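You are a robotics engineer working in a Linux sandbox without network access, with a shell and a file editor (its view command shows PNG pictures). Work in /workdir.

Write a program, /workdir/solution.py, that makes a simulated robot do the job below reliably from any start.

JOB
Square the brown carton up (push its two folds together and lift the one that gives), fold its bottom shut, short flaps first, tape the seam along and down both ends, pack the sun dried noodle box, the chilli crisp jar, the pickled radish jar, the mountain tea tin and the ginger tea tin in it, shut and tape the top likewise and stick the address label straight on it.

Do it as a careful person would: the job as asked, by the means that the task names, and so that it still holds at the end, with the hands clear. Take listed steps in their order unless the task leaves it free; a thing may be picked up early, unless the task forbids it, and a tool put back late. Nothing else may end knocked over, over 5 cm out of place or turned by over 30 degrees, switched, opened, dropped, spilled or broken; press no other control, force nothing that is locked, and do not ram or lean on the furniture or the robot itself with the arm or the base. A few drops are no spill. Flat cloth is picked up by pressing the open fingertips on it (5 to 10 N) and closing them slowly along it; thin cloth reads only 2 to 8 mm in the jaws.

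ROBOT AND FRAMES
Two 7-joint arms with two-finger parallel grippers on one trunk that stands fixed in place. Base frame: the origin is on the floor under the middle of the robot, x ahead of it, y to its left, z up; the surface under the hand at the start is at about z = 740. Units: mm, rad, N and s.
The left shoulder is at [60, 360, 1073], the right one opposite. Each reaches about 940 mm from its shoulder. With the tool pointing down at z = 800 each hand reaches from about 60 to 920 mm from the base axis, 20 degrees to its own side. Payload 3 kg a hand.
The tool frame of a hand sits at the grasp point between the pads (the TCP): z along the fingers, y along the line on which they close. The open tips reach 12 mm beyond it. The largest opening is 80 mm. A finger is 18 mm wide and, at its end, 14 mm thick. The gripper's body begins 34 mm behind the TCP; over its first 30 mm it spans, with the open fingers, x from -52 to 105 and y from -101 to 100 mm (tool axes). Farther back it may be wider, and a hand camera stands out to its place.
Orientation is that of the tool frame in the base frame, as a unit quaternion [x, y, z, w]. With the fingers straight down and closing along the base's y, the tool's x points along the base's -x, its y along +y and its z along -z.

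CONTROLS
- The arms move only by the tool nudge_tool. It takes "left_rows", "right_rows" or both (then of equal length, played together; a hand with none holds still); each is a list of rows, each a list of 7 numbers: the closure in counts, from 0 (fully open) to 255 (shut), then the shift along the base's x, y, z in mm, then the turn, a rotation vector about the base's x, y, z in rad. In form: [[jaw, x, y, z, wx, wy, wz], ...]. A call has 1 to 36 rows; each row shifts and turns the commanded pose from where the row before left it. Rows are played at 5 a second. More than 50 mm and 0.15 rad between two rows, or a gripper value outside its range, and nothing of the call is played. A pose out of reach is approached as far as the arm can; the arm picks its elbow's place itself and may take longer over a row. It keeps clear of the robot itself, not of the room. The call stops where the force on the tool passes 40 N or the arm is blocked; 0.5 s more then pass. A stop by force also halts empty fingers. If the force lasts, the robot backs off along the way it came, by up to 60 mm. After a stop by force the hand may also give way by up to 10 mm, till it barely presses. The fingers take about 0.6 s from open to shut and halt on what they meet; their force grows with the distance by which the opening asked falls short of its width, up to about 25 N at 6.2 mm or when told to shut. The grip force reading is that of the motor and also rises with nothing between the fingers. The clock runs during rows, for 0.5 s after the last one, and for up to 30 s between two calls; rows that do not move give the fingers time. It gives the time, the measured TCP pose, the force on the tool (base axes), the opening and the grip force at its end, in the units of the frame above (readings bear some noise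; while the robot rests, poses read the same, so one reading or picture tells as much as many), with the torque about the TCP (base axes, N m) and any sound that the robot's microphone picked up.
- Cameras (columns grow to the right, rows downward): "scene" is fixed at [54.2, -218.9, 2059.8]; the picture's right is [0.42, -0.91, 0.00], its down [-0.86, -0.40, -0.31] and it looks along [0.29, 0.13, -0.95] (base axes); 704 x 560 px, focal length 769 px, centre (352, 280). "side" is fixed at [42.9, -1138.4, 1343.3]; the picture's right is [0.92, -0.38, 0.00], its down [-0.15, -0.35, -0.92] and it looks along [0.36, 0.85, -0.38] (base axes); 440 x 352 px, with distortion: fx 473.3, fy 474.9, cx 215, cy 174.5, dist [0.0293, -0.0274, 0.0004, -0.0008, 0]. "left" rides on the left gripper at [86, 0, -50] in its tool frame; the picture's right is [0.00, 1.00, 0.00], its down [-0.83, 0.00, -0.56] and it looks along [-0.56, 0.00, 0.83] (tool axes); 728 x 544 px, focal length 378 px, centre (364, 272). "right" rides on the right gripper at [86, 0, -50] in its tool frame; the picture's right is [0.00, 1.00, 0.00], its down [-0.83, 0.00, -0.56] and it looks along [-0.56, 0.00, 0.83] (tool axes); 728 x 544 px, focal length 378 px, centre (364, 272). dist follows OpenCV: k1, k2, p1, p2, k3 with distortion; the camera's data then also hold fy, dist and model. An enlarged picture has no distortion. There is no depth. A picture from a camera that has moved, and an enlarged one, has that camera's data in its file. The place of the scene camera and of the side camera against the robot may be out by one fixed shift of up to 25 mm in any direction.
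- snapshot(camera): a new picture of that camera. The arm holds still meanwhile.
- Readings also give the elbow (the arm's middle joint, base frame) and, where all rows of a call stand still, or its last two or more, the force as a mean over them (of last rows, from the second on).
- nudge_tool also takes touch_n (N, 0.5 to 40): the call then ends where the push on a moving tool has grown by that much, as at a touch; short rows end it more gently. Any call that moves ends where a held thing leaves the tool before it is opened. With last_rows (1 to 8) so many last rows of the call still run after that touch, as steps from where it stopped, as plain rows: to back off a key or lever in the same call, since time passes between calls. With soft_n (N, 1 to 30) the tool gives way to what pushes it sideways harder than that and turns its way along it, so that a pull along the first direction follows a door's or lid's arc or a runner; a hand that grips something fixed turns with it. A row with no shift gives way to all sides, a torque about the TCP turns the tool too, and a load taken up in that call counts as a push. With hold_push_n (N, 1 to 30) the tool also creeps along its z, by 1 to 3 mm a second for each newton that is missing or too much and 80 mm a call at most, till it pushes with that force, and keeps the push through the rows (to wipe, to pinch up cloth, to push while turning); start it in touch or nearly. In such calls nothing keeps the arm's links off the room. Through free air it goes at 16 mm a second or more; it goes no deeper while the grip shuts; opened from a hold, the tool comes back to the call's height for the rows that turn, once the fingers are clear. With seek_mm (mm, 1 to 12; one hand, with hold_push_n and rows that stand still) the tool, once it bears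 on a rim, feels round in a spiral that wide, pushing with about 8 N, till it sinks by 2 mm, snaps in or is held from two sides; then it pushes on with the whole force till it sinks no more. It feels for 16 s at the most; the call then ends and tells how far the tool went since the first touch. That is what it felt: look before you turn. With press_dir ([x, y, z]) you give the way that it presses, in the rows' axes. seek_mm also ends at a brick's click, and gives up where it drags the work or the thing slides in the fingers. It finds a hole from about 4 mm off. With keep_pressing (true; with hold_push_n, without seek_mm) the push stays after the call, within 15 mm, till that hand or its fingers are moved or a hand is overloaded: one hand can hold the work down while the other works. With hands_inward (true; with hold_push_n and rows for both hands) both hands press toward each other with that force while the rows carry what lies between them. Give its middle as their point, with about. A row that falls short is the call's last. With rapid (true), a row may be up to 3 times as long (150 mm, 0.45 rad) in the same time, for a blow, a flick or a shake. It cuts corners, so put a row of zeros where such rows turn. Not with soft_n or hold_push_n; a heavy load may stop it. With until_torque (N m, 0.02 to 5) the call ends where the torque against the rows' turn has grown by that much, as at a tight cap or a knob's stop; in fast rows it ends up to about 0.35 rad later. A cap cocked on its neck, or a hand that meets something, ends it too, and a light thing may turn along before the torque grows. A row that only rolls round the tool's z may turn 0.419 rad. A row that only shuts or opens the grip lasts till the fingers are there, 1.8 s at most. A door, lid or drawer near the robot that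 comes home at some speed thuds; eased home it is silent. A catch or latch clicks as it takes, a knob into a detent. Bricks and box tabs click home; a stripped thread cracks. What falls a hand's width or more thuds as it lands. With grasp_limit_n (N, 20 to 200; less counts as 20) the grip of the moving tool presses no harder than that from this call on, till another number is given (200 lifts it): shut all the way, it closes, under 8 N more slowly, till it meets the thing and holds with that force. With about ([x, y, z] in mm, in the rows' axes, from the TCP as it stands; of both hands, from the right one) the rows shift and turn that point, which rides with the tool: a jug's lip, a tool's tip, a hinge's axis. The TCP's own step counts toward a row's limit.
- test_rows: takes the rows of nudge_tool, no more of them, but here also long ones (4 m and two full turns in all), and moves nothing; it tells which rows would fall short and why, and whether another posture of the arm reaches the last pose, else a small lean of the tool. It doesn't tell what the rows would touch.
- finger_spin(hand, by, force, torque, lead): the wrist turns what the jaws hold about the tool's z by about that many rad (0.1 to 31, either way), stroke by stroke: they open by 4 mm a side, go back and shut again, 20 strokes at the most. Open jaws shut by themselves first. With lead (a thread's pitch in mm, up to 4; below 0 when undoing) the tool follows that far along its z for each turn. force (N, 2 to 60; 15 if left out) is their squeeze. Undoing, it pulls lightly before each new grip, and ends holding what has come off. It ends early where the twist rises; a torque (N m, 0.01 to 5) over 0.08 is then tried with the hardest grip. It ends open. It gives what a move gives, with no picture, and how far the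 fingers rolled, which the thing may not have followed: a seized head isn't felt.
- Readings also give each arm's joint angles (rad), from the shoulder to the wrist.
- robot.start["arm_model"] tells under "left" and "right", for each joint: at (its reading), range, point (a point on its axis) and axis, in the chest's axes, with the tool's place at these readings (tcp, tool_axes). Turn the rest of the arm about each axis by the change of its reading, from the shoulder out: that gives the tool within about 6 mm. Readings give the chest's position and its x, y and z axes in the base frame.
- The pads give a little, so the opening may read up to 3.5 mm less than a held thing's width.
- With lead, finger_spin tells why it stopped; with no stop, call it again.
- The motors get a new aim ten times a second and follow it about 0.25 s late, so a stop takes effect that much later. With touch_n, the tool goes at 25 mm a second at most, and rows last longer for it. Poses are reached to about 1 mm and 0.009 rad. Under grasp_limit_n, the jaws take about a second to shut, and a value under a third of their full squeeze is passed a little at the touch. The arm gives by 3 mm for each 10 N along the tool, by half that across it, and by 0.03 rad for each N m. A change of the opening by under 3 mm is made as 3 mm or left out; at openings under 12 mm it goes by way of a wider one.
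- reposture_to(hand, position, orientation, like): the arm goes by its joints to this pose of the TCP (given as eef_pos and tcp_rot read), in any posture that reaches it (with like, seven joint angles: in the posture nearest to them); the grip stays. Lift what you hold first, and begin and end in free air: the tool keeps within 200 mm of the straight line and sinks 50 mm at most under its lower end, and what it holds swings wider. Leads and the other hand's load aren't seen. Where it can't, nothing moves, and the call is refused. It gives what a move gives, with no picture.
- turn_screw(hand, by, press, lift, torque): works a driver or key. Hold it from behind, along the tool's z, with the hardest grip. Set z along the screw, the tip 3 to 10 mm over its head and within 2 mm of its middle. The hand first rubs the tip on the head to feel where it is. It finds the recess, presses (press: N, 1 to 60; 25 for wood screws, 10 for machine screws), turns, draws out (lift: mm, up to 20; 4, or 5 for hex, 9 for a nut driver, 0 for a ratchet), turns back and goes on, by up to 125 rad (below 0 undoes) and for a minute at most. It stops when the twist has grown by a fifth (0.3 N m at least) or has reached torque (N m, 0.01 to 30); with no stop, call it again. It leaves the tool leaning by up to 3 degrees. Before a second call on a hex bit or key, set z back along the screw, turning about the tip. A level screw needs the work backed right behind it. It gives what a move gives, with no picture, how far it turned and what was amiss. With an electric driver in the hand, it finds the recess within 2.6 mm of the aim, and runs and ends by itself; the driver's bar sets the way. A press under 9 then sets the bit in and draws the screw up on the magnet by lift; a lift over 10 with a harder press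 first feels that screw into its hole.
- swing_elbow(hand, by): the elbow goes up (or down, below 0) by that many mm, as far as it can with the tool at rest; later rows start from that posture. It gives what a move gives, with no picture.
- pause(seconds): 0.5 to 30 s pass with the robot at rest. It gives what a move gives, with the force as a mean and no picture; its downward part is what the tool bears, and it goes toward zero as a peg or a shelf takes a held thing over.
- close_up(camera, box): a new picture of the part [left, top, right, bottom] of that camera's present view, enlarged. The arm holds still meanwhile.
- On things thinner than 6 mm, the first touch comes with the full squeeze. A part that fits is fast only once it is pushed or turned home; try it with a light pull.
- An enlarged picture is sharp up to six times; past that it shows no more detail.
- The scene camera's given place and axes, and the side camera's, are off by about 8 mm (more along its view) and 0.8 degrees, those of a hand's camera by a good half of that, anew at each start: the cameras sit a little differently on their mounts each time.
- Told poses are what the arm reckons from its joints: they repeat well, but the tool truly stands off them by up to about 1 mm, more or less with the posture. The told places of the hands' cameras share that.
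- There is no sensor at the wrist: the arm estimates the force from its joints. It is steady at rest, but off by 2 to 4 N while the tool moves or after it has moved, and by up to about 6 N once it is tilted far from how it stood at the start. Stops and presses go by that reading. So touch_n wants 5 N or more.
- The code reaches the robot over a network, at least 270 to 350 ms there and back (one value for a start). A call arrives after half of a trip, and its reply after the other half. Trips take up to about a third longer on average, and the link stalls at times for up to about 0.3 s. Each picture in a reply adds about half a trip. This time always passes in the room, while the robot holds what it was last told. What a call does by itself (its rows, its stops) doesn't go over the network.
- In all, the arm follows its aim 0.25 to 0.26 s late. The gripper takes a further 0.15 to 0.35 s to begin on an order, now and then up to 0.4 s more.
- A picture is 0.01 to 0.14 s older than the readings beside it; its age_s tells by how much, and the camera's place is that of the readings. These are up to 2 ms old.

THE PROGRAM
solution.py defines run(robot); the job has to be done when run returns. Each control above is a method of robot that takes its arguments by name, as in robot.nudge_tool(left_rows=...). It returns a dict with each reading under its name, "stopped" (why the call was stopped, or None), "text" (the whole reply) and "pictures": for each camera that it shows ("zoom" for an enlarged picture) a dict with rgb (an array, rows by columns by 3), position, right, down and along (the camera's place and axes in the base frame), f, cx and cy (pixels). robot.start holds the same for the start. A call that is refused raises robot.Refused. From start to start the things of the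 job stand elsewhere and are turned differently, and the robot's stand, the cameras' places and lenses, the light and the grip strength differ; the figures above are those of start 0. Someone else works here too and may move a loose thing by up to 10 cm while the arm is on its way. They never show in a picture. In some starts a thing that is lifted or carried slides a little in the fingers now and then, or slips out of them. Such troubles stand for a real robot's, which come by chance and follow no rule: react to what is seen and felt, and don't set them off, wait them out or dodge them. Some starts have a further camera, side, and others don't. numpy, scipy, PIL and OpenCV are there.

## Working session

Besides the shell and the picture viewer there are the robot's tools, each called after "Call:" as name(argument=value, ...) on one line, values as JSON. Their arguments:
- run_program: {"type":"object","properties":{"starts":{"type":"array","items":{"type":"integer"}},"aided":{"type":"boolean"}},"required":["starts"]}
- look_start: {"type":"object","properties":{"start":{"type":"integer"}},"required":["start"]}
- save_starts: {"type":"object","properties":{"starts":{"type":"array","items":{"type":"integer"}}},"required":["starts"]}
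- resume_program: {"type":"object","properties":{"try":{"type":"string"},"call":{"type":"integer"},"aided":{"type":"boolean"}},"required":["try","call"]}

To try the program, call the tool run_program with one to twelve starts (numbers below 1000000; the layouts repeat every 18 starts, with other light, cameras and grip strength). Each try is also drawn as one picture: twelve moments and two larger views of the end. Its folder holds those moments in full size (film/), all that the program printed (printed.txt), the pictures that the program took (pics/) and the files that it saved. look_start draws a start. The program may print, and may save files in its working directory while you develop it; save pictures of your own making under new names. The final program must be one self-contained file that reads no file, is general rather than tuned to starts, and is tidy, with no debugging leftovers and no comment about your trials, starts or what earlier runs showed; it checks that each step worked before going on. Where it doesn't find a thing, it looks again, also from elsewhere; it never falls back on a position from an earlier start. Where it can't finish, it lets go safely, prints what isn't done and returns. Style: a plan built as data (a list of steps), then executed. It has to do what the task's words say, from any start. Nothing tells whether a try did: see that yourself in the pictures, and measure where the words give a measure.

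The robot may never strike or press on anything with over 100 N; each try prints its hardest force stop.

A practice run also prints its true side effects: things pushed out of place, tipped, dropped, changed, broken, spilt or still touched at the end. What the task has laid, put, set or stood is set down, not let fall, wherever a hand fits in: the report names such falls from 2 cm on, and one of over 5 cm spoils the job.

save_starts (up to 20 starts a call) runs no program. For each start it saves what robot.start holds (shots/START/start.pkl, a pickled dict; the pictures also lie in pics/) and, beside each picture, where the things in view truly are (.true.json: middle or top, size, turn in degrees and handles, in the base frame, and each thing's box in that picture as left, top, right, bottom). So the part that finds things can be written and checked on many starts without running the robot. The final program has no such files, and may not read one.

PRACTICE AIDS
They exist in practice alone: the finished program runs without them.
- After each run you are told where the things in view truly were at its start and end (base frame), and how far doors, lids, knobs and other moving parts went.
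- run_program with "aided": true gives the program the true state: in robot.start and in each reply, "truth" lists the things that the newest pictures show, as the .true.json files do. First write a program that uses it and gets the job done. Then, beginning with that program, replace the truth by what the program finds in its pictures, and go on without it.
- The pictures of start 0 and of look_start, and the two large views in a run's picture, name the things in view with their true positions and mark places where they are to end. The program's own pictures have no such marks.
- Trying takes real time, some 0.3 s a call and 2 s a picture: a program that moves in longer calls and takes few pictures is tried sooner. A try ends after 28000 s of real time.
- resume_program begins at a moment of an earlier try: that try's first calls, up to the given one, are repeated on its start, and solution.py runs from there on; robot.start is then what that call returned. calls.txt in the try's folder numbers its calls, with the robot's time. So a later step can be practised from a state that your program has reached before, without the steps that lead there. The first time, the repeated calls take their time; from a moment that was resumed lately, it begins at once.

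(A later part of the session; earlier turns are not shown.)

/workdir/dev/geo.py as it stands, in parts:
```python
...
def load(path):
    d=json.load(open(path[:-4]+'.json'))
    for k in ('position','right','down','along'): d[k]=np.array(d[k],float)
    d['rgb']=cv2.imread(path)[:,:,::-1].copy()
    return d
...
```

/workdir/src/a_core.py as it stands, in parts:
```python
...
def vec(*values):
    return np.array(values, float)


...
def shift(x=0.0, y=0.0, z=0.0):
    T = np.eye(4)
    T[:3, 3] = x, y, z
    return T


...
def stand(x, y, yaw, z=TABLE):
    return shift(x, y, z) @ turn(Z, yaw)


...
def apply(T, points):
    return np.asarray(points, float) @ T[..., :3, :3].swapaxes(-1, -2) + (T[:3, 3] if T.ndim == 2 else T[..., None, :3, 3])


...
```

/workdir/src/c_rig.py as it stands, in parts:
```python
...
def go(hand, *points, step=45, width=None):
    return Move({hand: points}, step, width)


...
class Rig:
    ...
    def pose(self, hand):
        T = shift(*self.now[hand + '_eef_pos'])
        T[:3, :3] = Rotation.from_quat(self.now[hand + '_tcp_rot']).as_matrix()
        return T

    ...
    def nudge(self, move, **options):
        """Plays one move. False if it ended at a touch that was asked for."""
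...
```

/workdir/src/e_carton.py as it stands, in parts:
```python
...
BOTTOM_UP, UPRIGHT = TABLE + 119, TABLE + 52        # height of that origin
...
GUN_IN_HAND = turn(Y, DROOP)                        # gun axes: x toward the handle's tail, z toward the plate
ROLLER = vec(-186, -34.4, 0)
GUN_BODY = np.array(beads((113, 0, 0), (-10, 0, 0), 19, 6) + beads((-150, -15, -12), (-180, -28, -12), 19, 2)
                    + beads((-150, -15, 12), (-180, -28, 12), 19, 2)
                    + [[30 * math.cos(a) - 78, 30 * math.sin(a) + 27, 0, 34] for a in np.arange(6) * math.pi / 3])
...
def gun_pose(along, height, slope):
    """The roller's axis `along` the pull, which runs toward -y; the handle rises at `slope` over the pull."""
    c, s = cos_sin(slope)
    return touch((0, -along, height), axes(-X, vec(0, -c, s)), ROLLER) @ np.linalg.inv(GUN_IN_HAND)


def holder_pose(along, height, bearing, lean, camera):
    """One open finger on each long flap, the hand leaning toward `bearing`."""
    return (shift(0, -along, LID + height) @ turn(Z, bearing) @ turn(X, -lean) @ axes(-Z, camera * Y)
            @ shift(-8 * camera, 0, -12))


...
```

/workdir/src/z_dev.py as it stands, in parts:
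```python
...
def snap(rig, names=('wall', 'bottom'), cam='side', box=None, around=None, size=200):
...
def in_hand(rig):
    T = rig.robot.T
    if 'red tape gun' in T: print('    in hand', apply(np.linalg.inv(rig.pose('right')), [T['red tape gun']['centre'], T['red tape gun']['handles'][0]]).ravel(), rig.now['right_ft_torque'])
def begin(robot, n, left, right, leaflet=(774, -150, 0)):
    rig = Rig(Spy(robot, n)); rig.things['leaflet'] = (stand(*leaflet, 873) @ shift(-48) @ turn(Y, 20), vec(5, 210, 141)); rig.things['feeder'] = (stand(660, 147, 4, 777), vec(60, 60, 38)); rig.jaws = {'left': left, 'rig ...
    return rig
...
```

```bash
cd /workdir; ls; wc -l src/*; cat src/a_core.py src/b_arm.py
```

```text
dev
pics
runs
shots
solution.py
src
start0
  115 src/a_core.py
   89 src/b_arm.py
  211 src/c_rig.py
  126 src/e_carton.py
   68 src/z_dev.py
  609 total
"""Sets up a flat carton, packs it, tapes it and labels it with two arms. Units: mm, N, degrees."""
import math
from itertools import takewhile
from typing import NamedTuple

import cv2
import numpy as np
from scipy.spatial.transform import Rotation

X, Y, Z = np.eye(3)
HANDS = ('left', 'right')
OTHER = {'left': 'right', 'right': 'left'}
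SIDE = {'left': 1, 'right': -1}
TABLE = 740.0
HIGH = 1090.0                       # height at which the hands travel


class Trouble(Exception):
    """A step did not work."""


# ---------------------------------------------------------------- geometry

def vec(*values):
    return np.array(values, float)


def unit(v):
    return np.asarray(v, float) / np.linalg.norm(v)


def cos_sin(angle):
    return math.cos(math.radians(angle)), math.sin(math.radians(angle))


def shift(x=0.0, y=0.0, z=0.0):
    T = np.eye(4)
    T[:3, 3] = x, y, z
    return T


def turn(axis, angle):
    T = np.eye(4)
    T[:3, :3] = Rotation.from_rotvec(unit(axis) * math.radians(angle)).as_matrix()
    return T


def stand(x, y, yaw, z=TABLE):
    return shift(x, y, z) @ turn(Z, yaw)


def axes(z, x):
    """The orientation whose z axis is z and whose x axis is nearest to x."""
    z = unit(z)
    x = unit(x - z * np.dot(x, z))
    T = np.eye(4)
    T[:3, :3] = np.column_stack([x, np.cross(z, x), z])
    return T


def touch(place, orientation, part=(0, 0, 0)):
    """The tool pose that brings the tool's point `part` to `place`."""
    return shift(*place) @ orientation @ shift(*-vec(*part))


def apply(T, points):
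    return np.asarray(points, float) @ T[..., :3, :3].swapaxes(-1, -2) + (T[:3, 3] if T.ndim == 2 else T[..., None, :3, 3])


def yaw_of(T):
    return math.degrees(math.atan2(T[1, 0], T[0, 0]))


def wrap(angle, period=360):
    return (angle + period / 2) % period - period / 2


def raised(T, height=HIGH):
    return shift(z=max(0, height - T[2, 3])) @ T


def difference(a, b):
    return b[:3, 3] - a[:3, 3], Rotation.from_matrix(b[:3, :3] @ a[:3, :3].T).as_rotvec()


def blend(a, b, share):
    move, spin = difference(a, b)
    T = shift(*(a[:3, 3] + move * share))
    T[:3, :3] = Rotation.from_rotvec(spin * share).as_matrix() @ a[:3, :3]
    return T


def row_count(a, b, step, spin_step):
    move, spin = difference(a, b)
    return max(1, math.ceil(max(np.linalg.norm(move) / step, np.linalg.norm(spin) / spin_step) - 1e-6))


def filled(ways, step, spin_step):
    """Equally long lists of poses for each hand, with poses between them so that no step is longer than given."""
    out = {hand: [way[0]] for hand, way in ways.items()}
    for goals in list(zip(*ways.values()))[1:]:
        starts = [way[-1] for way in out.values()]
        n = max(row_count(a, b, step, spin_step) for a, b in zip(starts, goals))
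        for way, a, b in zip(out.values(), starts, goals):
            way += [blend(a, b, k / n) for k in range(1, n + 1)]
    return out


DOWN = axes(-Z, -X)                 # fingers down, closing along y, camera toward the robot


def box_distance(box, centres, radii):
    """Distances from spheres to a box, which is given as (pose, half sizes)."""
    outside = np.abs(apply(np.linalg.inv(box[0]), centres)) - box[1]
    return np.linalg.norm(np.maximum(outside, 0), axis=-1) + np.minimum(outside.max(-1), 0) - radii


# ---------------------------------------------------------------- the arms' kinematics and outline

def beads(a, b, radius, count):
    return [np.r_[vec(*a) + (vec(*b) - vec(*a)) * t, radius] for t in np.linspace(0, 1, count)]


HAND_BODY = np.array(beads((0, -80, -54), (0, 80, -54), 21, 9) + beads((0, -76, -78), (0, 76, -78), 25, 7)
                     + beads((-38, 0, -55), (-38, 0, -68), 17, 2) + beads((96, 0, -57), (104, 0, -61), 20, 2)
                     + beads((0, 0, -219), (0, 0, -137), 45, 3) + [[58, 0, -125, 28]])
LINK_BEADS = 21                     # the first spheres of an outline belong to the links, the rest to the hand


class Arm:
    """Works on whole batches of joint vectors."""

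    def __init__(self, model, chest):
        self.zero, self.limits = np.array(model['at']), np.array(model['range'])
        self.axis = np.array([unit(a) for a in model['axis']])
        self.shoulder = np.add(model['point'][0], chest)
        self.link = np.diff(np.vstack([model['point'], model['tcp']]), axis=0)
        self.tool = Rotation.from_matrix(np.array(model['tool_axes']).T).as_matrix()
        self.cross = np.array([np.cross(np.eye(3), a) for a in self.axis])
        self.cross2 = self.cross @ self.cross

    def forward(self, q):
        """Gives the tool's place and orientation and each joint's place and axis."""
        angle = (q - self.zero)[..., None, None]
        joint = np.eye(3) + np.sin(angle) * self.cross + (1 - np.cos(angle)) * self.cross2
        R, places, directions = np.eye(3), [np.broadcast_to(self.shoulder, q.shape[:-1] + (3,))], []
        for i in range(7):
            R = R @ joint[..., i, :, :]
            directions.append(R @ self.axis[i])
            places.append(places[-1] + R @ self.link[i])
        return places[-1], R @ self.tool, np.stack(places[:-1], -2), np.stack(directions, -2)

    def solve(self, q, pose, rounds):
        middle, half = self.limits.mean(1), np.ptp(self.limits, axis=1) / 2
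        for k in range(rounds + 1):
            p, R, places, directions = self.forward(q)
            error = np.concatenate([(pose[..., :3, 3] - p) / 300,
                                    Rotation.from_matrix(pose[..., :3, :3] @ R.swapaxes(1, 2)).as_rotvec()], -1)
            if k == rounds:
                return q, 300 * np.linalg.norm(error, axis=1)
            J = np.concatenate([np.cross(directions, p[:, None] - places) / 300, directions], -1)
            W = np.clip(1.02 - ((q - middle) / half) ** 6, 0.02, 1)[..., None] * J
            dq = (W @ np.linalg.solve(J.swapaxes(1, 2) @ W + 1e-4 * np.eye(6), error[..., None]))[..., 0]
            q = np.clip(q + dq * np.minimum(1, 0.4 / (np.abs(dq).max(1, keepdims=True) + 1e-9)), *self.limits.T)

    def follow(self, q, poses):
        """Joint paths along the poses from each of q, and how far (rad) they stay from limits and singular postures."""
        path, margin = [], np.inf
        for k in range(poses.shape[-3]):
            before = q
            q, error = self.solve(q, poses[..., k, :, :], 3 if k else 25)
            free = np.minimum(q - self.limits[:, 0], self.limits[:, 1] - q).min(-1)
            free = np.minimum(free, np.minimum(np.abs(q[:, 5]) + 0.1, q[:, 3] - 0.5))
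            if k:
                free = np.minimum(free, 0.9 - np.abs(q - before).max(-1))
            margin = np.minimum(margin, free - np.maximum(error - 0.5, 0) / 10)
            path.append(q)
        return np.stack(path, 1), margin

    def outline(self, q, load=None):
        """Spheres (centres, radii) round the links, the hand and what it holds."""
        p, R, places, directions = self.forward(q)
        elbow, wrist, a4, a5, a6 = places[..., 3, :], places[..., 4, :], *np.moveaxis(directions[..., 3:6, :], -2, 0)
        fore = a5 * np.sign((a5 * (wrist - elbow)).sum(-1, keepdims=True))
        links = [(places[..., 0, :], places[..., 2, :], 62, 5), (elbow - 45 * a4, elbow + 45 * a4, 60, 3),
                 (wrist - 354 * fore, wrist - 234 * fore, 57, 3),
                 (wrist - 194 * fore + 45 * a6, wrist - 64 * fore + 82 * a6, 40, 4),
                 (wrist - 5 * a6, wrist + 82 * a6, 48, 3), (wrist, p - 207 * R[..., 2], 46, 3)]
        hand = HAND_BODY if load is None else np.vstack([HAND_BODY, load])
        centres = np.stack([a + (b - a) * t for a, b, _, n in links for t in np.linspace(0, 1, n)], -2)
        centres = np.concatenate([centres, p[..., None, :] + hand[:, :3] @ R.swapaxes(-1, -2)], -2)
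        return centres, np.r_[[r for _, _, r, n in links for _ in range(n)], hand[:, 3]]

    def seeds(self, count):
        low, high = vec(-1, -0.5, -0.8, 1.2, -2.4, 0.6, -3.0), vec(1, 0.8, 0.8, 2.6, 2.4, 2.2, 1.6)
        return np.random.default_rng(0).uniform(low, high, (count, 7))


def arm_room(a, b):
    """A score for the room between two outlines. The hands may come nearer to each other than the links."""
    gaps = np.linalg.norm(a[0][..., :, None, :] - b[0][..., None, :, :], axis=-1) - a[1][:, None] - b[1]
    hands = gaps[..., LINK_BEADS:, LINK_BEADS:].min((-1, -2))
    links = np.minimum(gaps[..., :LINK_BEADS, :].min((-1, -2)), gaps[..., :LINK_BEADS].min((-1, -2)))
    return np.minimum(hands / 40, links / 150)
```

```bash
cd /workdir; cat src/c_rig.py src/e_carton.py
```

```text
# ---------------------------------------------------------------- moving

class Move(NamedTuple):
    ways: dict                      # for one or both hands, equally long lists of poses or of (pose, opening)
    step: float = 45                # the longest row
    width: tuple = None             # the openings between which the jaws must then hold something
    joints: dict = {}               # the postures in which hands begin, if they have to travel here first


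def go(hand, *points, step=45, width=None):
    return Move({hand: points}, step, width)


def pose_of(point):
    return point[0] if isinstance(point, tuple) else point


def strokes(moves):
    """Equally long lists of the poses through which the moves lead each hand."""
    now = {hand: pose_of(way[0]) for move in moves[::-1] for hand, way in move.ways.items()}
    ways = {hand: [] for move in moves for hand in move.ways}
    for move in moves:
        count = len(next(iter(move.ways.values())))
        for k in range(count - 1, -1, -3)[::-1]:
            now.update({hand: pose_of(way[k]) for hand, way in move.ways.items()})
            for hand in ways:
                ways[hand].append(now[hand])
    return {hand: [pose_of(next(m.ways[hand][0] for m in moves if hand in m.ways))] + way for hand, way in ways.items()}


PARKED = {hand: shift(330, 480 * SIDE[hand], HIGH + 30) @ DOWN for hand in HANDS}
PARKED_JOINTS = vec(0, -0.9, 0, 2.7, 0, 1.4, 0)
WORK = ('table', 'carton')


class Rig:
    """The robot, with the poses and openings that its hands were last told."""

    def __init__(self, robot):
        self.robot, self.now = robot, robot.start
        self.arms = {h: Arm(robot.start['arm_model'][h], robot.start['chest position']) for h in HANDS}
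        self.aim = {h: self.pose(h) for h in HANDS}
        self.jaws = {h: 80 for h in HANDS}
        self.load = {h: None for h in HANDS}        # spheres round what a hand holds
        self.busy = None                            # the hand that must stay where it is
        self.things = {'table': (shift(z=TABLE - 500), vec(3000, 3000, 510)),      # boxes that the arms avoid
                       'mast': (shift(-360), vec(200, 150, 3000)),
                       **{h + ' stand': (shift(50, 360 * SIDE[h], 640), vec(85, 85, 300)) for h in HANDS}}

    def pose(self, hand):
        T = shift(*self.now[hand + '_eef_pos'])
        T[:3, :3] = Rotation.from_quat(self.now[hand + '_tcp_rot']).as_matrix()
        return T

    def joints(self, hand):
        return np.array(self.now[hand + '_joint angles'])

    def force(self, hand):
        return np.array(self.now[hand + '_force'])

    def width(self, hand):
        return self.now[hand + '_grip_width']

    def outline(self, hand, joints=None):
        return self.arms[hand].outline(self.joints(hand) if joints is None else joints, self.load[hand])

    def nudge(self, move, **options):
        """Plays one move. False if it ended at a touch that was asked for."""
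        rows, aim = {h: [] for h in move.ways}, dict(self.aim)
        for points in zip(*move.ways.values()):
            goals = {}
            for hand, point in zip(rows, points):
                goals[hand], self.jaws[hand] = point if isinstance(point, tuple) else (point, self.jaws[hand])
            n = max(row_count(aim[h], goals[h], move.step, 0.14) for h in rows)
            for hand in rows:
                closure = round(255 * (1 - self.jaws[hand] / 80))
                rows[hand] += [[closure] + (np.concatenate(difference(aim[hand], goals[hand])) / n).tolist()] * n
            aim.update(goals)
        for first in range(0, max(map(len, rows.values())), 36):
            self.now = self.robot.nudge_tool(**{h + '_rows': rows[h][first:first + 36] for h in rows}, **options)
            if self.now['stopped'] or 'out of reach' in self.now['text'] or 'other arm' in self.now['text']:
                self.aim = {h: self.pose(h) for h in HANDS}
                if 'touch_n' in options and 'limit' not in (self.now['stopped'] or 'limit'):
                    return False
                raise Trouble(self.now['stopped'] or 'a pose is out of reach')
        self.aim = aim
        if move.width and not all(move.width[0] < self.width(h) < move.width[1] for h in rows):
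            raise Trouble('the jaws do not hold what they should')
        return True

    def rise(self, hand):
        if self.aim[hand][2, 3] < HIGH - 60:
            self.nudge(go(hand, raised(self.aim[hand])))

    def route(self, hand, goal, other):
        """A way through free air to these joint angles, past the other arm's outline: (score, joint angles on it)."""
        arm, here = self.arms[hand], self.joints(hand)
        for spread, count in ((0, 1), (0.35, 60), (0.7, 200)):
            via = (here + goal) / 2 + np.random.default_rng(0).normal(0, spread, (count, 7))
            via = np.clip(via, *(arm.limits + [0.15, -0.15]).T)
            paths = np.concatenate([np.linspace(here, via, 9, axis=1)[:, 1:], np.linspace(via, goal, 9, axis=1)[:, 1:]], 1)
            room = np.minimum(self.room(hand, paths[:, :-1], ()), arm_room(self.outline(hand, paths[:, :-1]), other).min(1))
            score = np.minimum(room, 0.6) - 0.02 * np.abs(np.diff(paths, axis=1)).sum((1, 2)) + 0.02 * np.abs(goal - here).sum()
            if score.max() > 0.45:
                break
        return score.max(), paths[np.argmax(score)]

    def travel(self, hand, pose, goal):
        """Goes to the pose, which the joint angles `goal` reach, in hops that keep the arm on a clear route."""
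        score, path = self.route(hand, goal, self.outline(OTHER[hand]))
        if score < 0:
            raise Trouble('no clear way for the %s arm' % hand)
        for k, joints in enumerate(path):
            last = k == len(path) - 1
            corner = k == 7 and not np.allclose(2 * joints, path[6] + path[8])
            if last or corner or np.abs(path[k + 1] - self.joints(hand)).max() > 0.9:
                place, R = (pose[:3, 3], pose[:3, :3]) if last else self.arms[hand].forward(joints)[:2]
                try:
                    self.now = self.robot.reposture_to(hand=hand, position=place.tolist(), like=joints.tolist(),
                                                       orientation=Rotation.from_matrix(R).as_quat().tolist())
                except self.robot.Refused as refusal:
                    if last:
                        raise Trouble(str(refusal))
                self.aim[hand] = self.pose(hand)
                if self.now['stopped']:
                    raise Trouble(self.now['stopped'])

    def park(self, hand):
        self.rise(hand)
        if np.linalg.norm(difference(self.aim[hand], PARKED[hand])[0]) > 10:
            self.travel(hand, PARKED[hand], self.arms[hand].solve(PARKED_JOINTS[None], PARKED[hand], 20)[0][0])

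    def room(self, hand, paths, touching):
        """A score for the room that joint paths leave to the things; the hand may come near those in `touching`."""
        centres, radii = self.outline(hand, paths)
        score = np.inf
        for name, box in self.things.items():
            gaps = box_distance(box, centres, radii).min(1)
            score = np.minimum(score, gaps[:, :LINK_BEADS].min(1) / 100)
            if name not in touching:
                score = np.minimum(score, gaps[:, LINK_BEADS:].min(1) / 60)
        return score

    def postures(self, hand, stroke, touching):
        """The best few distinct joint paths along the stroke, and their scores: over 0 is feasible, 0.6 is easy."""
        arm = self.arms[hand]
        paths, margin = arm.follow(np.vstack([self.joints(hand), arm.seeds(39)]), np.array(stroke))
        twist = 0.03 * np.abs(paths[..., [0, 2]]).max(1).sum(1) + 0.015 * np.abs(paths[..., 4]).max(1)
        good = np.argsort(-margin)[:max(1, (margin > 0).sum())]
        paths, score = paths[good], np.minimum(margin[good], 0.6)
        score = np.minimum(score, self.room(hand, paths, touching)) + 0.05 - twist[good]
        keep = []
        for i in np.argsort(-score):
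            if len(keep) < 6 and all(np.abs(paths[i, 0] - paths[k, 0]).max() > 0.3 for k in keep):
                keep.append(i)
        return paths[keep], score[keep]

    def rate(self, moves, touching=WORK, floor=-np.inf):
        """The score of the moves and the joint angles to begin them with. Gives up on scores under `floor`."""
        options = {}
        for hand, stroke in filled(strokes(moves), 70, 0.3).items():
            paths, scores = options[hand] = self.postures(hand, stroke, touching)
            if scores[0] < floor:
                return scores[0], None
        if len(options) == 1:
            if OTHER[hand] == self.busy:
                scores = np.minimum(scores, arm_room(self.outline(hand, paths), self.outline(self.busy)).min(1))
            return scores.max(), {hand: paths[np.argmax(scores), 0]}
        first = list(takewhile(lambda move: list(move.ways) == list(moves[0].ways)[:1], moves))
        alone = len(*filled(strokes(first), 70, 0.3).values()) - 1 if first else 0
        (left, left_scores), (right, right_scores) = options['left'], options['right']
        room = arm_room(self.outline('left', left[:, None, alone::2]), self.outline('right', right[None, :, alone::2]))
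        room, scores = room.min(-1), np.minimum.outer(left_scores, right_scores)
        score = np.minimum(scores, room)
        i, k = np.unravel_index(np.argmax(score + 0.05 * (room + np.add.outer(left_scores, right_scores))), score.shape)
        return score[i, k], {'left': left[i, 0], 'right': right[k, 0]}

    def choose(self, variants, touching=WORK, floor=-np.inf, enough=0.5):
        """Of several lists of moves, the best one: (score, joint angles, moves)."""
        best = floor, None, None
        for moves in variants:
            score, joints = self.rate(moves, touching, best[0])
            if score > best[0]:
                best = score, joints, moves
            if best[0] >= enough:
                break
        return best

    def prepare(self, variants, touching=WORK):
        """The moves of the best variant. The first one of each hand tells the posture to travel into."""
        score, joints, moves = self.choose(variants, touching, 0)
        if moves is None:
            raise Trouble('the arms cannot reach their work')
        return [move._replace(joints={h: joints.pop(h) for h in move.ways if h in joints}) for move in moves]

    def play(self, moves):
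        waiting = {hand for move in moves for hand in move.joints}
        for move in moves:
            for hand, joints in move.joints.items():
                other = OTHER[hand]
                self.rise(hand)
                if other != self.busy and (other in waiting or all(other not in m.ways for m in moves)):
                    self.park(other)
                self.travel(hand, pose_of(move.ways[hand][0]), joints)
                waiting.remove(hand)
            self.nudge(move)

    def perform(self, variants, touching=WORK):
        self.play(self.prepare(variants, touching))


# ---------------------------------------------------------------- moves on the carton. Its frame has the origin in
# the middle of the walls, x across the seam and away from the robot, y along the seam, z toward the flaps at hand

BOTTOM_UP, UPRIGHT = TABLE + 119, TABLE + 52        # height of that origin
LID = 52                                            # outer face of the shut flaps
ACROSS = axes(-Z, Y)                                # fingers down, closing across the seam
CARD = (1.5, 8)                                     # what the jaws read on a flap


def placed(frame, moves):
    """The moves, given in the frame's axes, in those of the base."""
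    def place(point):
        return (frame @ point[0], point[1]) if isinstance(point, tuple) else frame @ point
    return [move._replace(ways={h: [place(p) for p in way] for h, way in move.ways.items()}) for move in moves]


def from_above(moves):
    """The moves, with each hand coming down from the travelling height and going up to it again."""
    ways, out = strokes(moves), []
    for move in moves:
        fresh = {h: [raised(ways[h][0])] for h in move.ways if all(h not in m.ways for m in out)}
        out += [Move(fresh), move] if fresh else [move]
    return out + [go(hand, raised(way[-1])) for hand, way in ways.items()]


def clear_of_table(carton, foot, gap):
    """The carton's pose, moved up or down till its lowest edge is `gap` over the table."""
    lowest = min(apply(carton, (x, 0, z))[2] for x in (-74, 74) for z in (-foot, 119))
    return shift(z=TABLE + gap - lowest) @ carton


def stand_up(lying, goal, hand, camera):
    """Takes the lying carton by its upper long flap and stands it at the goal with that flap up."""
    foot, pitch = goal[2, 3] - TABLE, 35

    def rolled(angle):
        return lying @ shift(-74, 0, -foot) @ turn(Y, angle) @ shift(74, 0, foot)

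    def on_flap(carton, skew=0):
        return carton @ shift(72, 0, 100) @ turn(Y, skew) @ axes(-Z, camera * Y)

    start, end = on_flap(lying, pitch), on_flap(goal)
    lift = [(on_flap(rolled(a), pitch - a), 7 + 28 * math.tan(math.radians(pitch - a))) for a in range(0, pitch + 1, 5)]
    carry = [on_flap(clear_of_table(blend(rolled(pitch), goal, s), foot, 14)) for s in np.linspace(0, 1, 9)]
    return from_above([go(hand, (shift(*lying[:3, 2] * 55) @ start, 80), step=30), go(hand, start, step=30),
                       go(hand, lift[0]), go(hand, *lift[1:], step=8), go(hand, (lift[-1][0], 0), width=CARD),
                       go(hand, *carry, step=20, width=CARD), go(hand, end, step=4), go(hand, (end, 40))])


def fold_short_flap(carton, hand, side, peak=108):
    """The shut fingers take a short flap by its free edge and crease it past the flat."""
    def on_edge(angle, press):
        c, s = cos_sin(angle)
        return shift(-28, side * (102 - 71 * s + 4 * c), 56 + 71 * c + 4 * s - press) @ DOWN

    return from_above(placed(carton, [
        go(hand, (on_edge(0, -7), 0)), go(hand, on_edge(0, 3.5), step=3),
        go(hand, *[on_edge(a, 3.5) for a in np.linspace(0, peak, 19)[1:]], step=8),
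        go(hand, *[on_edge(a, 0) for a in np.linspace(peak, 45, 6)[1:]], on_edge(45, -70), step=20)]))


def fold_long_flaps(carton, hand, pitch=0):
    """This hand rolls each long flap in by its end while the other holds down what is folded."""
    holder, end = OTHER[hand], SIDE[hand]

    def pinch(side, angle, out=0):
        c, s = cos_sin(pitch)
        return (shift(70 * side, 0, 48) @ turn(Y, -angle * side) @ shift(2 * side, end * (91 + out), 54)
                @ axes(vec(0, -end * c, -s), Z))

    def roll(side):
        return [go(hand, (pinch(side, 0, 70), 50), step=30), go(hand, pinch(side, 0), step=20),
                go(hand, (pinch(side, 0), 0), width=CARD), go(hand, *[pinch(side, a) for a in np.linspace(5, 60, 12)])]

    def leave(side):
        return [go(hand, (pinch(side, 60), 12)), go(hand, pinch(side, 60, 70), step=15)]

    def on_far_flap(height):
        return touch((36, -60 * end, LID + height), turn(Y, 25) @ DOWN, (-8, 0, 12))

    def on_short_flaps(height):
        return shift(-38, 0, 56 + height) @ DOWN

    def on_both(height):
        return shift(0, -70 * end, 60 + height) @ axes(-Z, -end * Y)

    return from_above(placed(carton, [
        go(holder, (on_short_flaps(60), 80)), go(holder, on_short_flaps(0), step=10), *roll(1),
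        go(holder, on_short_flaps(104)), go(holder, (on_far_flap(95), 0), on_far_flap(40)),
        go(holder, on_far_flap(21), step=8), *leave(1), go(holder, on_far_flap(-1), step=6), *roll(-1),
        go(holder, (on_far_flap(75), 50), step=30), go(holder, on_both(75), on_both(55), step=30),
        go(holder, on_both(30), step=8), *leave(-1), go(holder, on_both(2), step=6), go(holder, on_both(75), step=15)]))


DROOP = 19                                          # the tape gun sags till its handle lies on the hand's camera
GUN_IN_HAND = turn(Y, DROOP)                        # gun axes: x toward the handle's tail, z toward the plate
ROLLER = vec(-186, -34.4, 0)
GUN_BODY = np.array(beads((113, 0, 0), (-10, 0, 0), 19, 6) + beads((-150, -15, -12), (-180, -28, -12), 19, 2)
                    + beads((-150, -15, 12), (-180, -28, 12), 19, 2)
                    + [[30 * math.cos(a) - 78, 30 * math.sin(a) + 27, 0, 34] for a in np.arange(6) * math.pi / 3])
GUN_BODY[:, :3] = apply(GUN_IN_HAND, GUN_BODY[:, :3])


def gun_pose(along, height, slope):
    """The roller's axis `along` the pull, which runs toward -y; the handle rises at `slope` over the pull."""
    c, s = cos_sin(slope)
    return touch((0, -along, height), axes(-X, vec(0, -c, s)), ROLLER) @ np.linalg.inv(GUN_IN_HAND)


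def holder_pose(along, height, bearing, lean, camera):
    """One open finger on each long flap, the hand leaning toward `bearing`."""
    return (shift(0, -along, LID + height) @ turn(Z, bearing) @ turn(X, -lean) @ axes(-Z, camera * Y)
            @ shift(-8 * camera, 0, -12))


def gun_grasp(gun, lean):
    """`gun` has its origin under the roll's middle and its x toward the roller."""
    return gun @ shift(-78, -27.3, 29) @ DOWN @ turn(Y, -lean)


def take_gun(gun, lean):
    grasp = gun_grasp(gun, lean)
    return from_above([go('right', (shift(z=70) @ grasp, 50)), go('right', grasp, step=15),
                       go('right', (grasp, 0), width=(17, 30)), go('right', shift(z=100) @ grasp, step=8, width=(17, 30))])
```

```bash
cd /workdir; cat src/z_dev.py dev/mk.py dev/off.py; cat /tmp/tape.py; cat /tmp/t.py; ls dev runs
```

```text
# ================================================================ development only
import pickle, time, sys
np.set_printoptions(precision=1, suppress=True, linewidth=200)
class Spy:
    """counts the calls and prints one line for each"""
    def __init__(s, robot, n=0, loud=True):
        s.r = robot; s.n = n; s.Refused = robot.Refused; s.start = dict(robot.start); s.loud = loud; s.T = {}
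        if 'left_eef_pos' not in s.start: s.start.update(s.pause(seconds=0.5))
        if 'arm_model' not in s.start: s.start.update(ARM0)
    def __getattr__(s, name):
        def call(**kw):
            try: r = getattr(s.r, name)(**kw)
            except s.Refused as e:
                print('REFUSED', name, str(e)[:200]); raise
            s.n += 1
            if 'truth' in r and r.get('pictures'): s.T = {t['name']: t for t in r['truth']}
            hands = [h for h in HANDS if h + '_rows' in kw or kw.get('hand') == h]
            extra = [l for l in r['text'].split('\n') if l and not l.startswith(('t:', 'left_', 'right_', 'chest', 'stops so far', 'hardest press', 'left joints', 'right joints', 'left joint', 'right joint'))] if hands else []
            extra = [e for e in extra if 'allow a turn' not in e]
            if hands and (s.loud or extra):
                print('%3d' % s.n, ' | '.join('%s %s F%s w%.0f' % (h[0], np.round(r[h + '_eef_pos']).astype(int), np.round(r[h + '_force']).astype(int), r[h + '_grip_width']) for h in hands),
                      *([np.array(r[hands[0] + '_joint angles'])] if name == 'reposture_to' else []), *[e[:150] for e in extra])
            return r
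        return call
def snap(rig, names=('wall', 'bottom'), cam='side', box=None, around=None, size=200):
    spy = rig.robot
    if around is not None:
        c = CAMS[cam]; d = vec(*around) - c['position']; z = d @ c['along']
        u, v, r = c['cx'] + c['f'] * (d @ c['right']) / z, c['cy'] + c['f'] * (d @ c['down']) / z, c['f'] * size / z
        H, W = c['shape']; box = [int(max(0, u - r)), int(max(0, v - r * .8)), int(min(W, u + r)), int(min(H, v + r * .8))]
    spy.close_up(camera=cam, box=box) if box else spy.snapshot(camera=cam)
    out = []
    for n, t in sorted(spy.T.items()):
        if any(k in n for k in names) and 'leaflet' not in n:
            n = n.replace('brown carton ', '').replace(' flap', '').replace('bottom', 'b').replace(' top', ' t')
            out.append('%s %.0f' % (n, t['now']) if 'now' in t else '%s %s y%s t%s' % (n, t.get('centre', t.get('top')), t.get('yaw'), t.get('tilt')))
    print('%3d SNAP' % spy.n, '; '.join(out))
    return spy.T
def true_carton(rig, near, which='bottom'):
    T = snap(rig, ('left wall', which), around=near[:3, 3], size=260)
    if 'brown carton' not in T or 'brown carton back wall' not in T: T = {**snap(rig, (), cam='scene'), **T}
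    f, k = vec(*T['brown carton']['centre']), vec(*T['brown carton back wall']['centre'])
    F = stand(*(f + k)[:2] / 2, yaw_of(near) + wrap(T['brown carton']['yaw'] - 90 - yaw_of(near), 180), (f + k)[2] / 2)
    rig.things['carton'] = (F, vec(76, 106, 119))
    print('    carton', F[:3, 3], 'yaw %.1f' % yaw_of(F), 'tilt', T['brown carton']['tilt'], 'skew', (k - f) @ F[:3, 1]); return F
def true_gun(rig, near):
    T = snap(rig, ('tape',), around=near); t = T['red tape gun']
    return stand(*t['handles'][0][:2], t['yaw']) @ shift(125, 27.3)
def in_hand(rig):
    T = rig.robot.T
    if 'red tape gun' in T: print('    in hand', apply(np.linalg.inv(rig.pose('right')), [T['red tape gun']['centre'], T['red tape gun']['handles'][0]]).ravel(), rig.now['right_ft_torque'])
def begin(robot, n, left, right, leaflet=(774, -150, 0)):
    rig = Rig(Spy(robot, n)); rig.things['leaflet'] = (stand(*leaflet, 873) @ shift(-48) @ turn(Y, 20), vec(5, 210, 141)); rig.things['feeder'] = (stand(660, 147, 4, 777), vec(60, 60, 38)); rig.jaws = {'left': left, 'right': right}
    return rig
_choose = Rig.choose
def choose(self, variants, touching=WORK, floor=-np.inf, enough=0.5):
    variants = list(variants); r = _choose(self, variants, touching, floor, enough)
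    if floor == 0 and (r[0] < 0.4 or len(variants) > 1): print('    score %.2f' % r[0], [i for i, v in enumerate(variants) if v is r[2]], r[1])
    return r
Rig.choose = choose
_travel = Rig.travel
def travel(self, hand, pose, goal):
    sc = self.route(hand, goal, self.outline(OTHER[hand]))[0]
    if sc < 0.4: print('    route %s %.2f' % (hand, sc))
    _travel(self, hand, pose, goal)
Rig.travel = travel
"""mk.py START TAIL: builds solution.py from src/ with the development tail"""
import sys, glob, pickle, numpy as np
st = pickle.load(open(f'/workdir/shots/{int(sys.argv[1]) % 18}/start.pkl', 'rb'))
cams = {c: {**{k: np.array(p[k]).tolist() for k in ('position', 'right', 'down', 'along', 'f', 'cx', 'cy')}, 'shape': p['rgb'].shape[:2]} for c, p in st['pictures'].items() if c in ('side', 'scene')}
s = ''.join(open(f).read() for f in sorted(glob.glob('/workdir/src/*.py')))
s += 'CAMS = %r\nARM0 = %r\n' % (cams, {'arm_model': st['arm_model']})
open('/workdir/solution.py', 'w').write(s + (open(sys.argv[2]).read() if sys.argv[2] != '-' else sys.stdin.read()))
"""offline use of the program's parts"""
import glob, pickle, sys
exec(''.join(open(f).read() for f in sorted(glob.glob('/workdir/src/*.py'))))
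class Fake:
    Refused = RuntimeError
    def __init__(s, n): s.start = pickle.load(open(f'/workdir/shots/{n}/start.pkl', 'rb'))
rig = Rig(Fake(11))
def hand_gap(Tl, Tr, load=None, wl=80):
    f = np.array(beads((0,wl/2+7,4),(0,wl/2+13,-26),10,3) + beads((0,-wl/2-7,4),(0,-wl/2-13,-26),10,3))
    a = np.vstack([HAND_BODY, f]); b = HAND_BODY if load is None else np.vstack([HAND_BODY, load])
    return (np.linalg.norm(apply(Tl, a[:, :3])[:, None] - apply(Tr, b[:, :3])[None], axis=-1) - a[:, 3, None] - b[:, 3]).min()
def tape(carton, bearing, lean, camera):
    def hold(height, share=1): return holder_pose(62, height, bearing * share, lean * share, camera)
    def gun(*points, step): return go('right', *[gun_pose(*p) for p in points], step=step)
    aside = shift(*(carton[:3, :3].T @ vec(-50, 170, 40)))
    corner = [(-104 - 14 * cos_sin(a)[0], 52 + 15 * cos_sin(a)[1], 95) for a in (0, 30, 60, 90)]
    return placed(carton, [
        go('left', (hold(150, 0), 64)), go('left', hold(55, 0)), go('left', hold(5, 0), step=8), go('left', (hold(5, 0), 50), *[hold(5 - 6 * s, s) for s in (.25, .5, .75, 1)], hold(-5), step=8),
        gun((-150, 110, 95), step=45), gun((-150, 2, 95), step=25),
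        gun((-120, 2, 95), step=15), gun((-97, 2, 95), step=3), gun((-99, 10, 95), (-101, 36, 95), (-112, 46, 95), step=4),
        gun(*corner, (-96, 66, 95), (-92, 60, 95), (-80, 60, 95), step=4), go('left', hold(30), step=10), go('left', hold(60)), go('left', aside @ hold(75)),
        gun((0, 60, 85), step=8), gun((90, 59, 62), step=8), gun((100, 56, 40), (112, 60, 35), (116, 50, 35), step=4), gun((110, 40, 35), (108, 0, 35), step=4), gun((112, 0, 65), step=4)])
HOLDS = [(55, 25, 1)]
def run(robot):
    rig = begin(robot, 130, 50, 0); rig.load['right'] = GUN_BODY; rig.robot.loud = False
    F = stand(437, -142, -13, BOTTOM_UP)
    def G(*p, step=4): rig.nudge(go('right', *[F @ gun_pose(*q) for q in p], step=step))
    def rest():
        r = rig.robot.pause(seconds=0.6); P = np.linalg.inv(F) @ rig.pose('right') @ GUN_IN_HAND
        return F[:3, :3].T @ vec(*r['right_force']), np.round(F[:3, 0] @ vec(*r['right_ft_torque']), 2), apply(P, ROLLER), r['right_grip_width'], r['right_gripper_force']
    s = 95
    for a in (-111, -110, -109, -108, -107, -106, -104, -100):
        G((-120, 2, s), step=8); G((a, 2, s), step=2); p = rest(); G((a + 1, 20, s)); t = rig.now['text']; q = rest(); print(a, p[0], p[1], p[3], '|', q[0], q[1], q[3])
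        if 'heard' in t: break
        G((-120, 20, s), step=8)
    for h, a in ((28, -112), (36, -115), (46, -119)):
        G((a, h - 7, s)); G((a, h, s)); print(a, *rest())
    rig.nudge(go('right', F @ gun_pose(-122, 75, s), step=5))
    rig.robot.close_up(camera='left', box=[0, 0, 728, 544])
    rig.robot.close_up(camera='right', box=[0, 0, 728, 544])
dev:
base.py
bk.py
col.py
fold.py
geo.py
gun.py
k2.py
kin.py
lay.py
mk.py
mont.py
off.py
pl.py
scan_fold.py
scan_tape.py
show.sh
sq.py
tip.py
top.py

runs:
002_start0
003_start0
004_start11
005_start11
006_start11
007_start11
008_start11
009_start11
010_start11
011_start11
012_start11
013_start11
014_start11
015_start11
016_start11
017_start11
018_start11
019_start11
020_start11
021_start11
022_start11
023_start11
024_start11
025_start11
026_start11
027_start11
028_start11
029_start11
030_start11
031_start11
032_start11
033_start11
034_start11
035_start11
036_start11
037_start11
038_start11
038_start3
039_start11
040_start11
041_start11
042_start11
043_start11
044_start11
045_start11
046_start11
047_start11
048_start11
049_start11
050_start11
051_start11
052_start11
053_start11
054_start11
055_start11
056_start11
057_start11
058_start11
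059_start11
060_start11
061_start11
062_start11
```

View /workdir/start0/pics/000_scene.png

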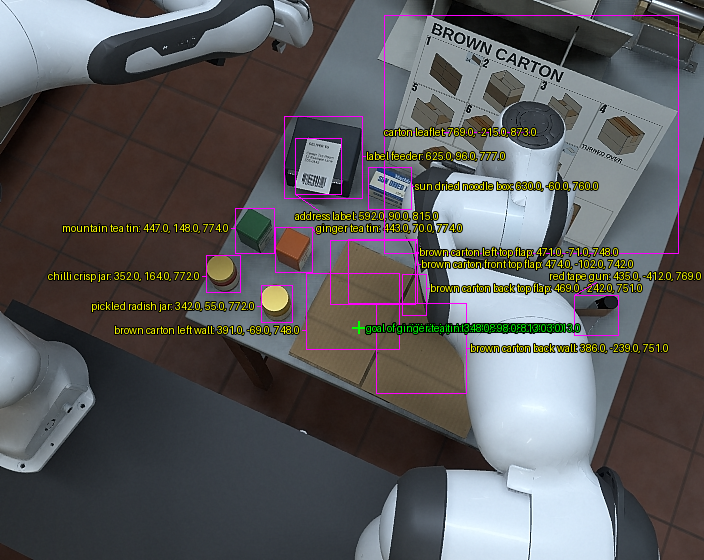

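```bash
cd /workdir; ls runs/062_start11 runs/062_start11/pics; cat runs/062_start11/printed.txt; tail -30 runs/062_start11/calls.txt; cat shots/11/pics/*scene.true.json | python3 -c "
import json,sys
for t in json.load(sys.stdin): print(t)" | cut -c1-330
```

```text
runs/062_start11:
calls.txt
film
film.png
pics
printed.txt
solution.py

runs/062_start11/pics:
216_zoom.json
216_zoom.png
217_zoom.json
217_zoom.png
-111 [ 2.5  4.6 -2.9] 0.56 22.0 | [ 2.4  4.7 -3.7] 0.81 22.0
-110 [ 2.5  5.8 -1.5] 0.73 22.0 | [ 1.6  5.9 -4.7] 0.78 22.0
-109 [ 2.4  6.3 -1.8] 0.54 22.0 | [ 2.7  6.7 -1.3] 0.75 22.0
-108 [ 0.3  6.2 -2.8] 0.72 22.0 | [ 1.8  6.1 -2.1] 0.73 22.0
-107 [ 3.1  4.9 -3. ] 0.73 22.0 | [ 1.6  6.2 -3.4] 0.8 22.0
164 r [ 474   11 1062] F[ 3  6 -2] w22 heard: rip
-106 [ 1.9  6.8 -1.8] 0.92 22.0 | [ 1.8  6.3 -2.3] 0.95 22.0
-112 [ 0.7  4.6 -3.4] 0.48 [  1.8 114.3  27.3] 22.0 25.7
-115 [ 2.1  2.6 -1.5] 0.18 [  2.  115.9  36.1] 22.0 25.6
-119 [ 1.6  1.9 -2.9] 0.13 [  2.6 120.8  45.6] 22.0 26.6
148 290.8 s nudge_tool
149 292.2 s nudge_tool
150 294.3 s nudge_tool
151 295.7 s pause
152 297.6 s nudge_tool
153 299.0 s pause
154 300.3 s nudge_tool
155 301.7 s nudge_tool
156 304.0 s nudge_tool
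157 305.4 s pause
158 307.3 s nudge_tool
159 308.7 s pause
160 310.1 s nudge_tool
161 311.5 s nudge_tool
162 313.9 s nudge_tool
163 315.4 s pause
164 317.3 s nudge_tool
165 318.7 s pause
166 319.9 s nudge_tool
167 321.2 s nudge_tool
168 322.7 s pause
169 323.7 s nudge_tool
170 325.0 s nudge_tool
171 326.4 s pause
172 327.7 s nudge_tool
173 328.9 s nudge_tool
174 330.3 s pause
175 332.4 s nudge_tool
176 332.8 s close_up
177 333.3 s close_up
time_s
things
```

```bash
cd /workdir; cat > /tmp/t.py <<'E'
def run(robot):
    rig = begin(robot, 175, 50, 0); rig.load['right'] = GUN_BODY; rig.robot.loud = False
    F = stand(437, -142, -13, BOTTOM_UP)
    def G(*p, step=4): rig.nudge(go('right', *[F @ gun_pose(*q) for q in p], step=step))
    def L(*p, step=20): rig.nudge(go('left', *[F @ q for q in p], step=step))
    def hold(h): return holder_pose(62, h, 55, 25, 1)
    def rest(tag=''):
        r = rig.robot.pause(seconds=0.6); P = np.linalg.inv(F) @ rig.pose('right') @ GUN_IN_HAND
        print(tag, F[:3, :3].T @ vec(*r['right_force']), np.round(F[:3, 0] @ vec(*r['right_ft_torque']), 2), apply(P, ROLLER), r['right_grip_width'])
    G((-108, 68, 95), (-96, 66, 95), (-92, 60, 95), (-80, 60, 95)); rest('on lid')
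    L(hold(30), step=10); L(shift(-90, 0, 20) @ hold(30)); L(shift(-150, 170, 40) @ hold(50)); rest('left away')
    snap(rig, ('tape', 'bottom'), around=F[:3, 3], size=260); in_hand(rig)
    for p in ((-40, 60, 90), (0, 60, 85), (40, 60, 80), (80, 60, 70)):
        G(p, step=8); rest(str(p))
    snap(rig, ('tape', 'bottom', 'carton'), around=F[:3, 3], size=260); in_hand(rig)
    rig.robot.snapshot(camera='scene')
E
python3 dev/mk.py 11 /tmp/t.py
```

```text
(no output)
```

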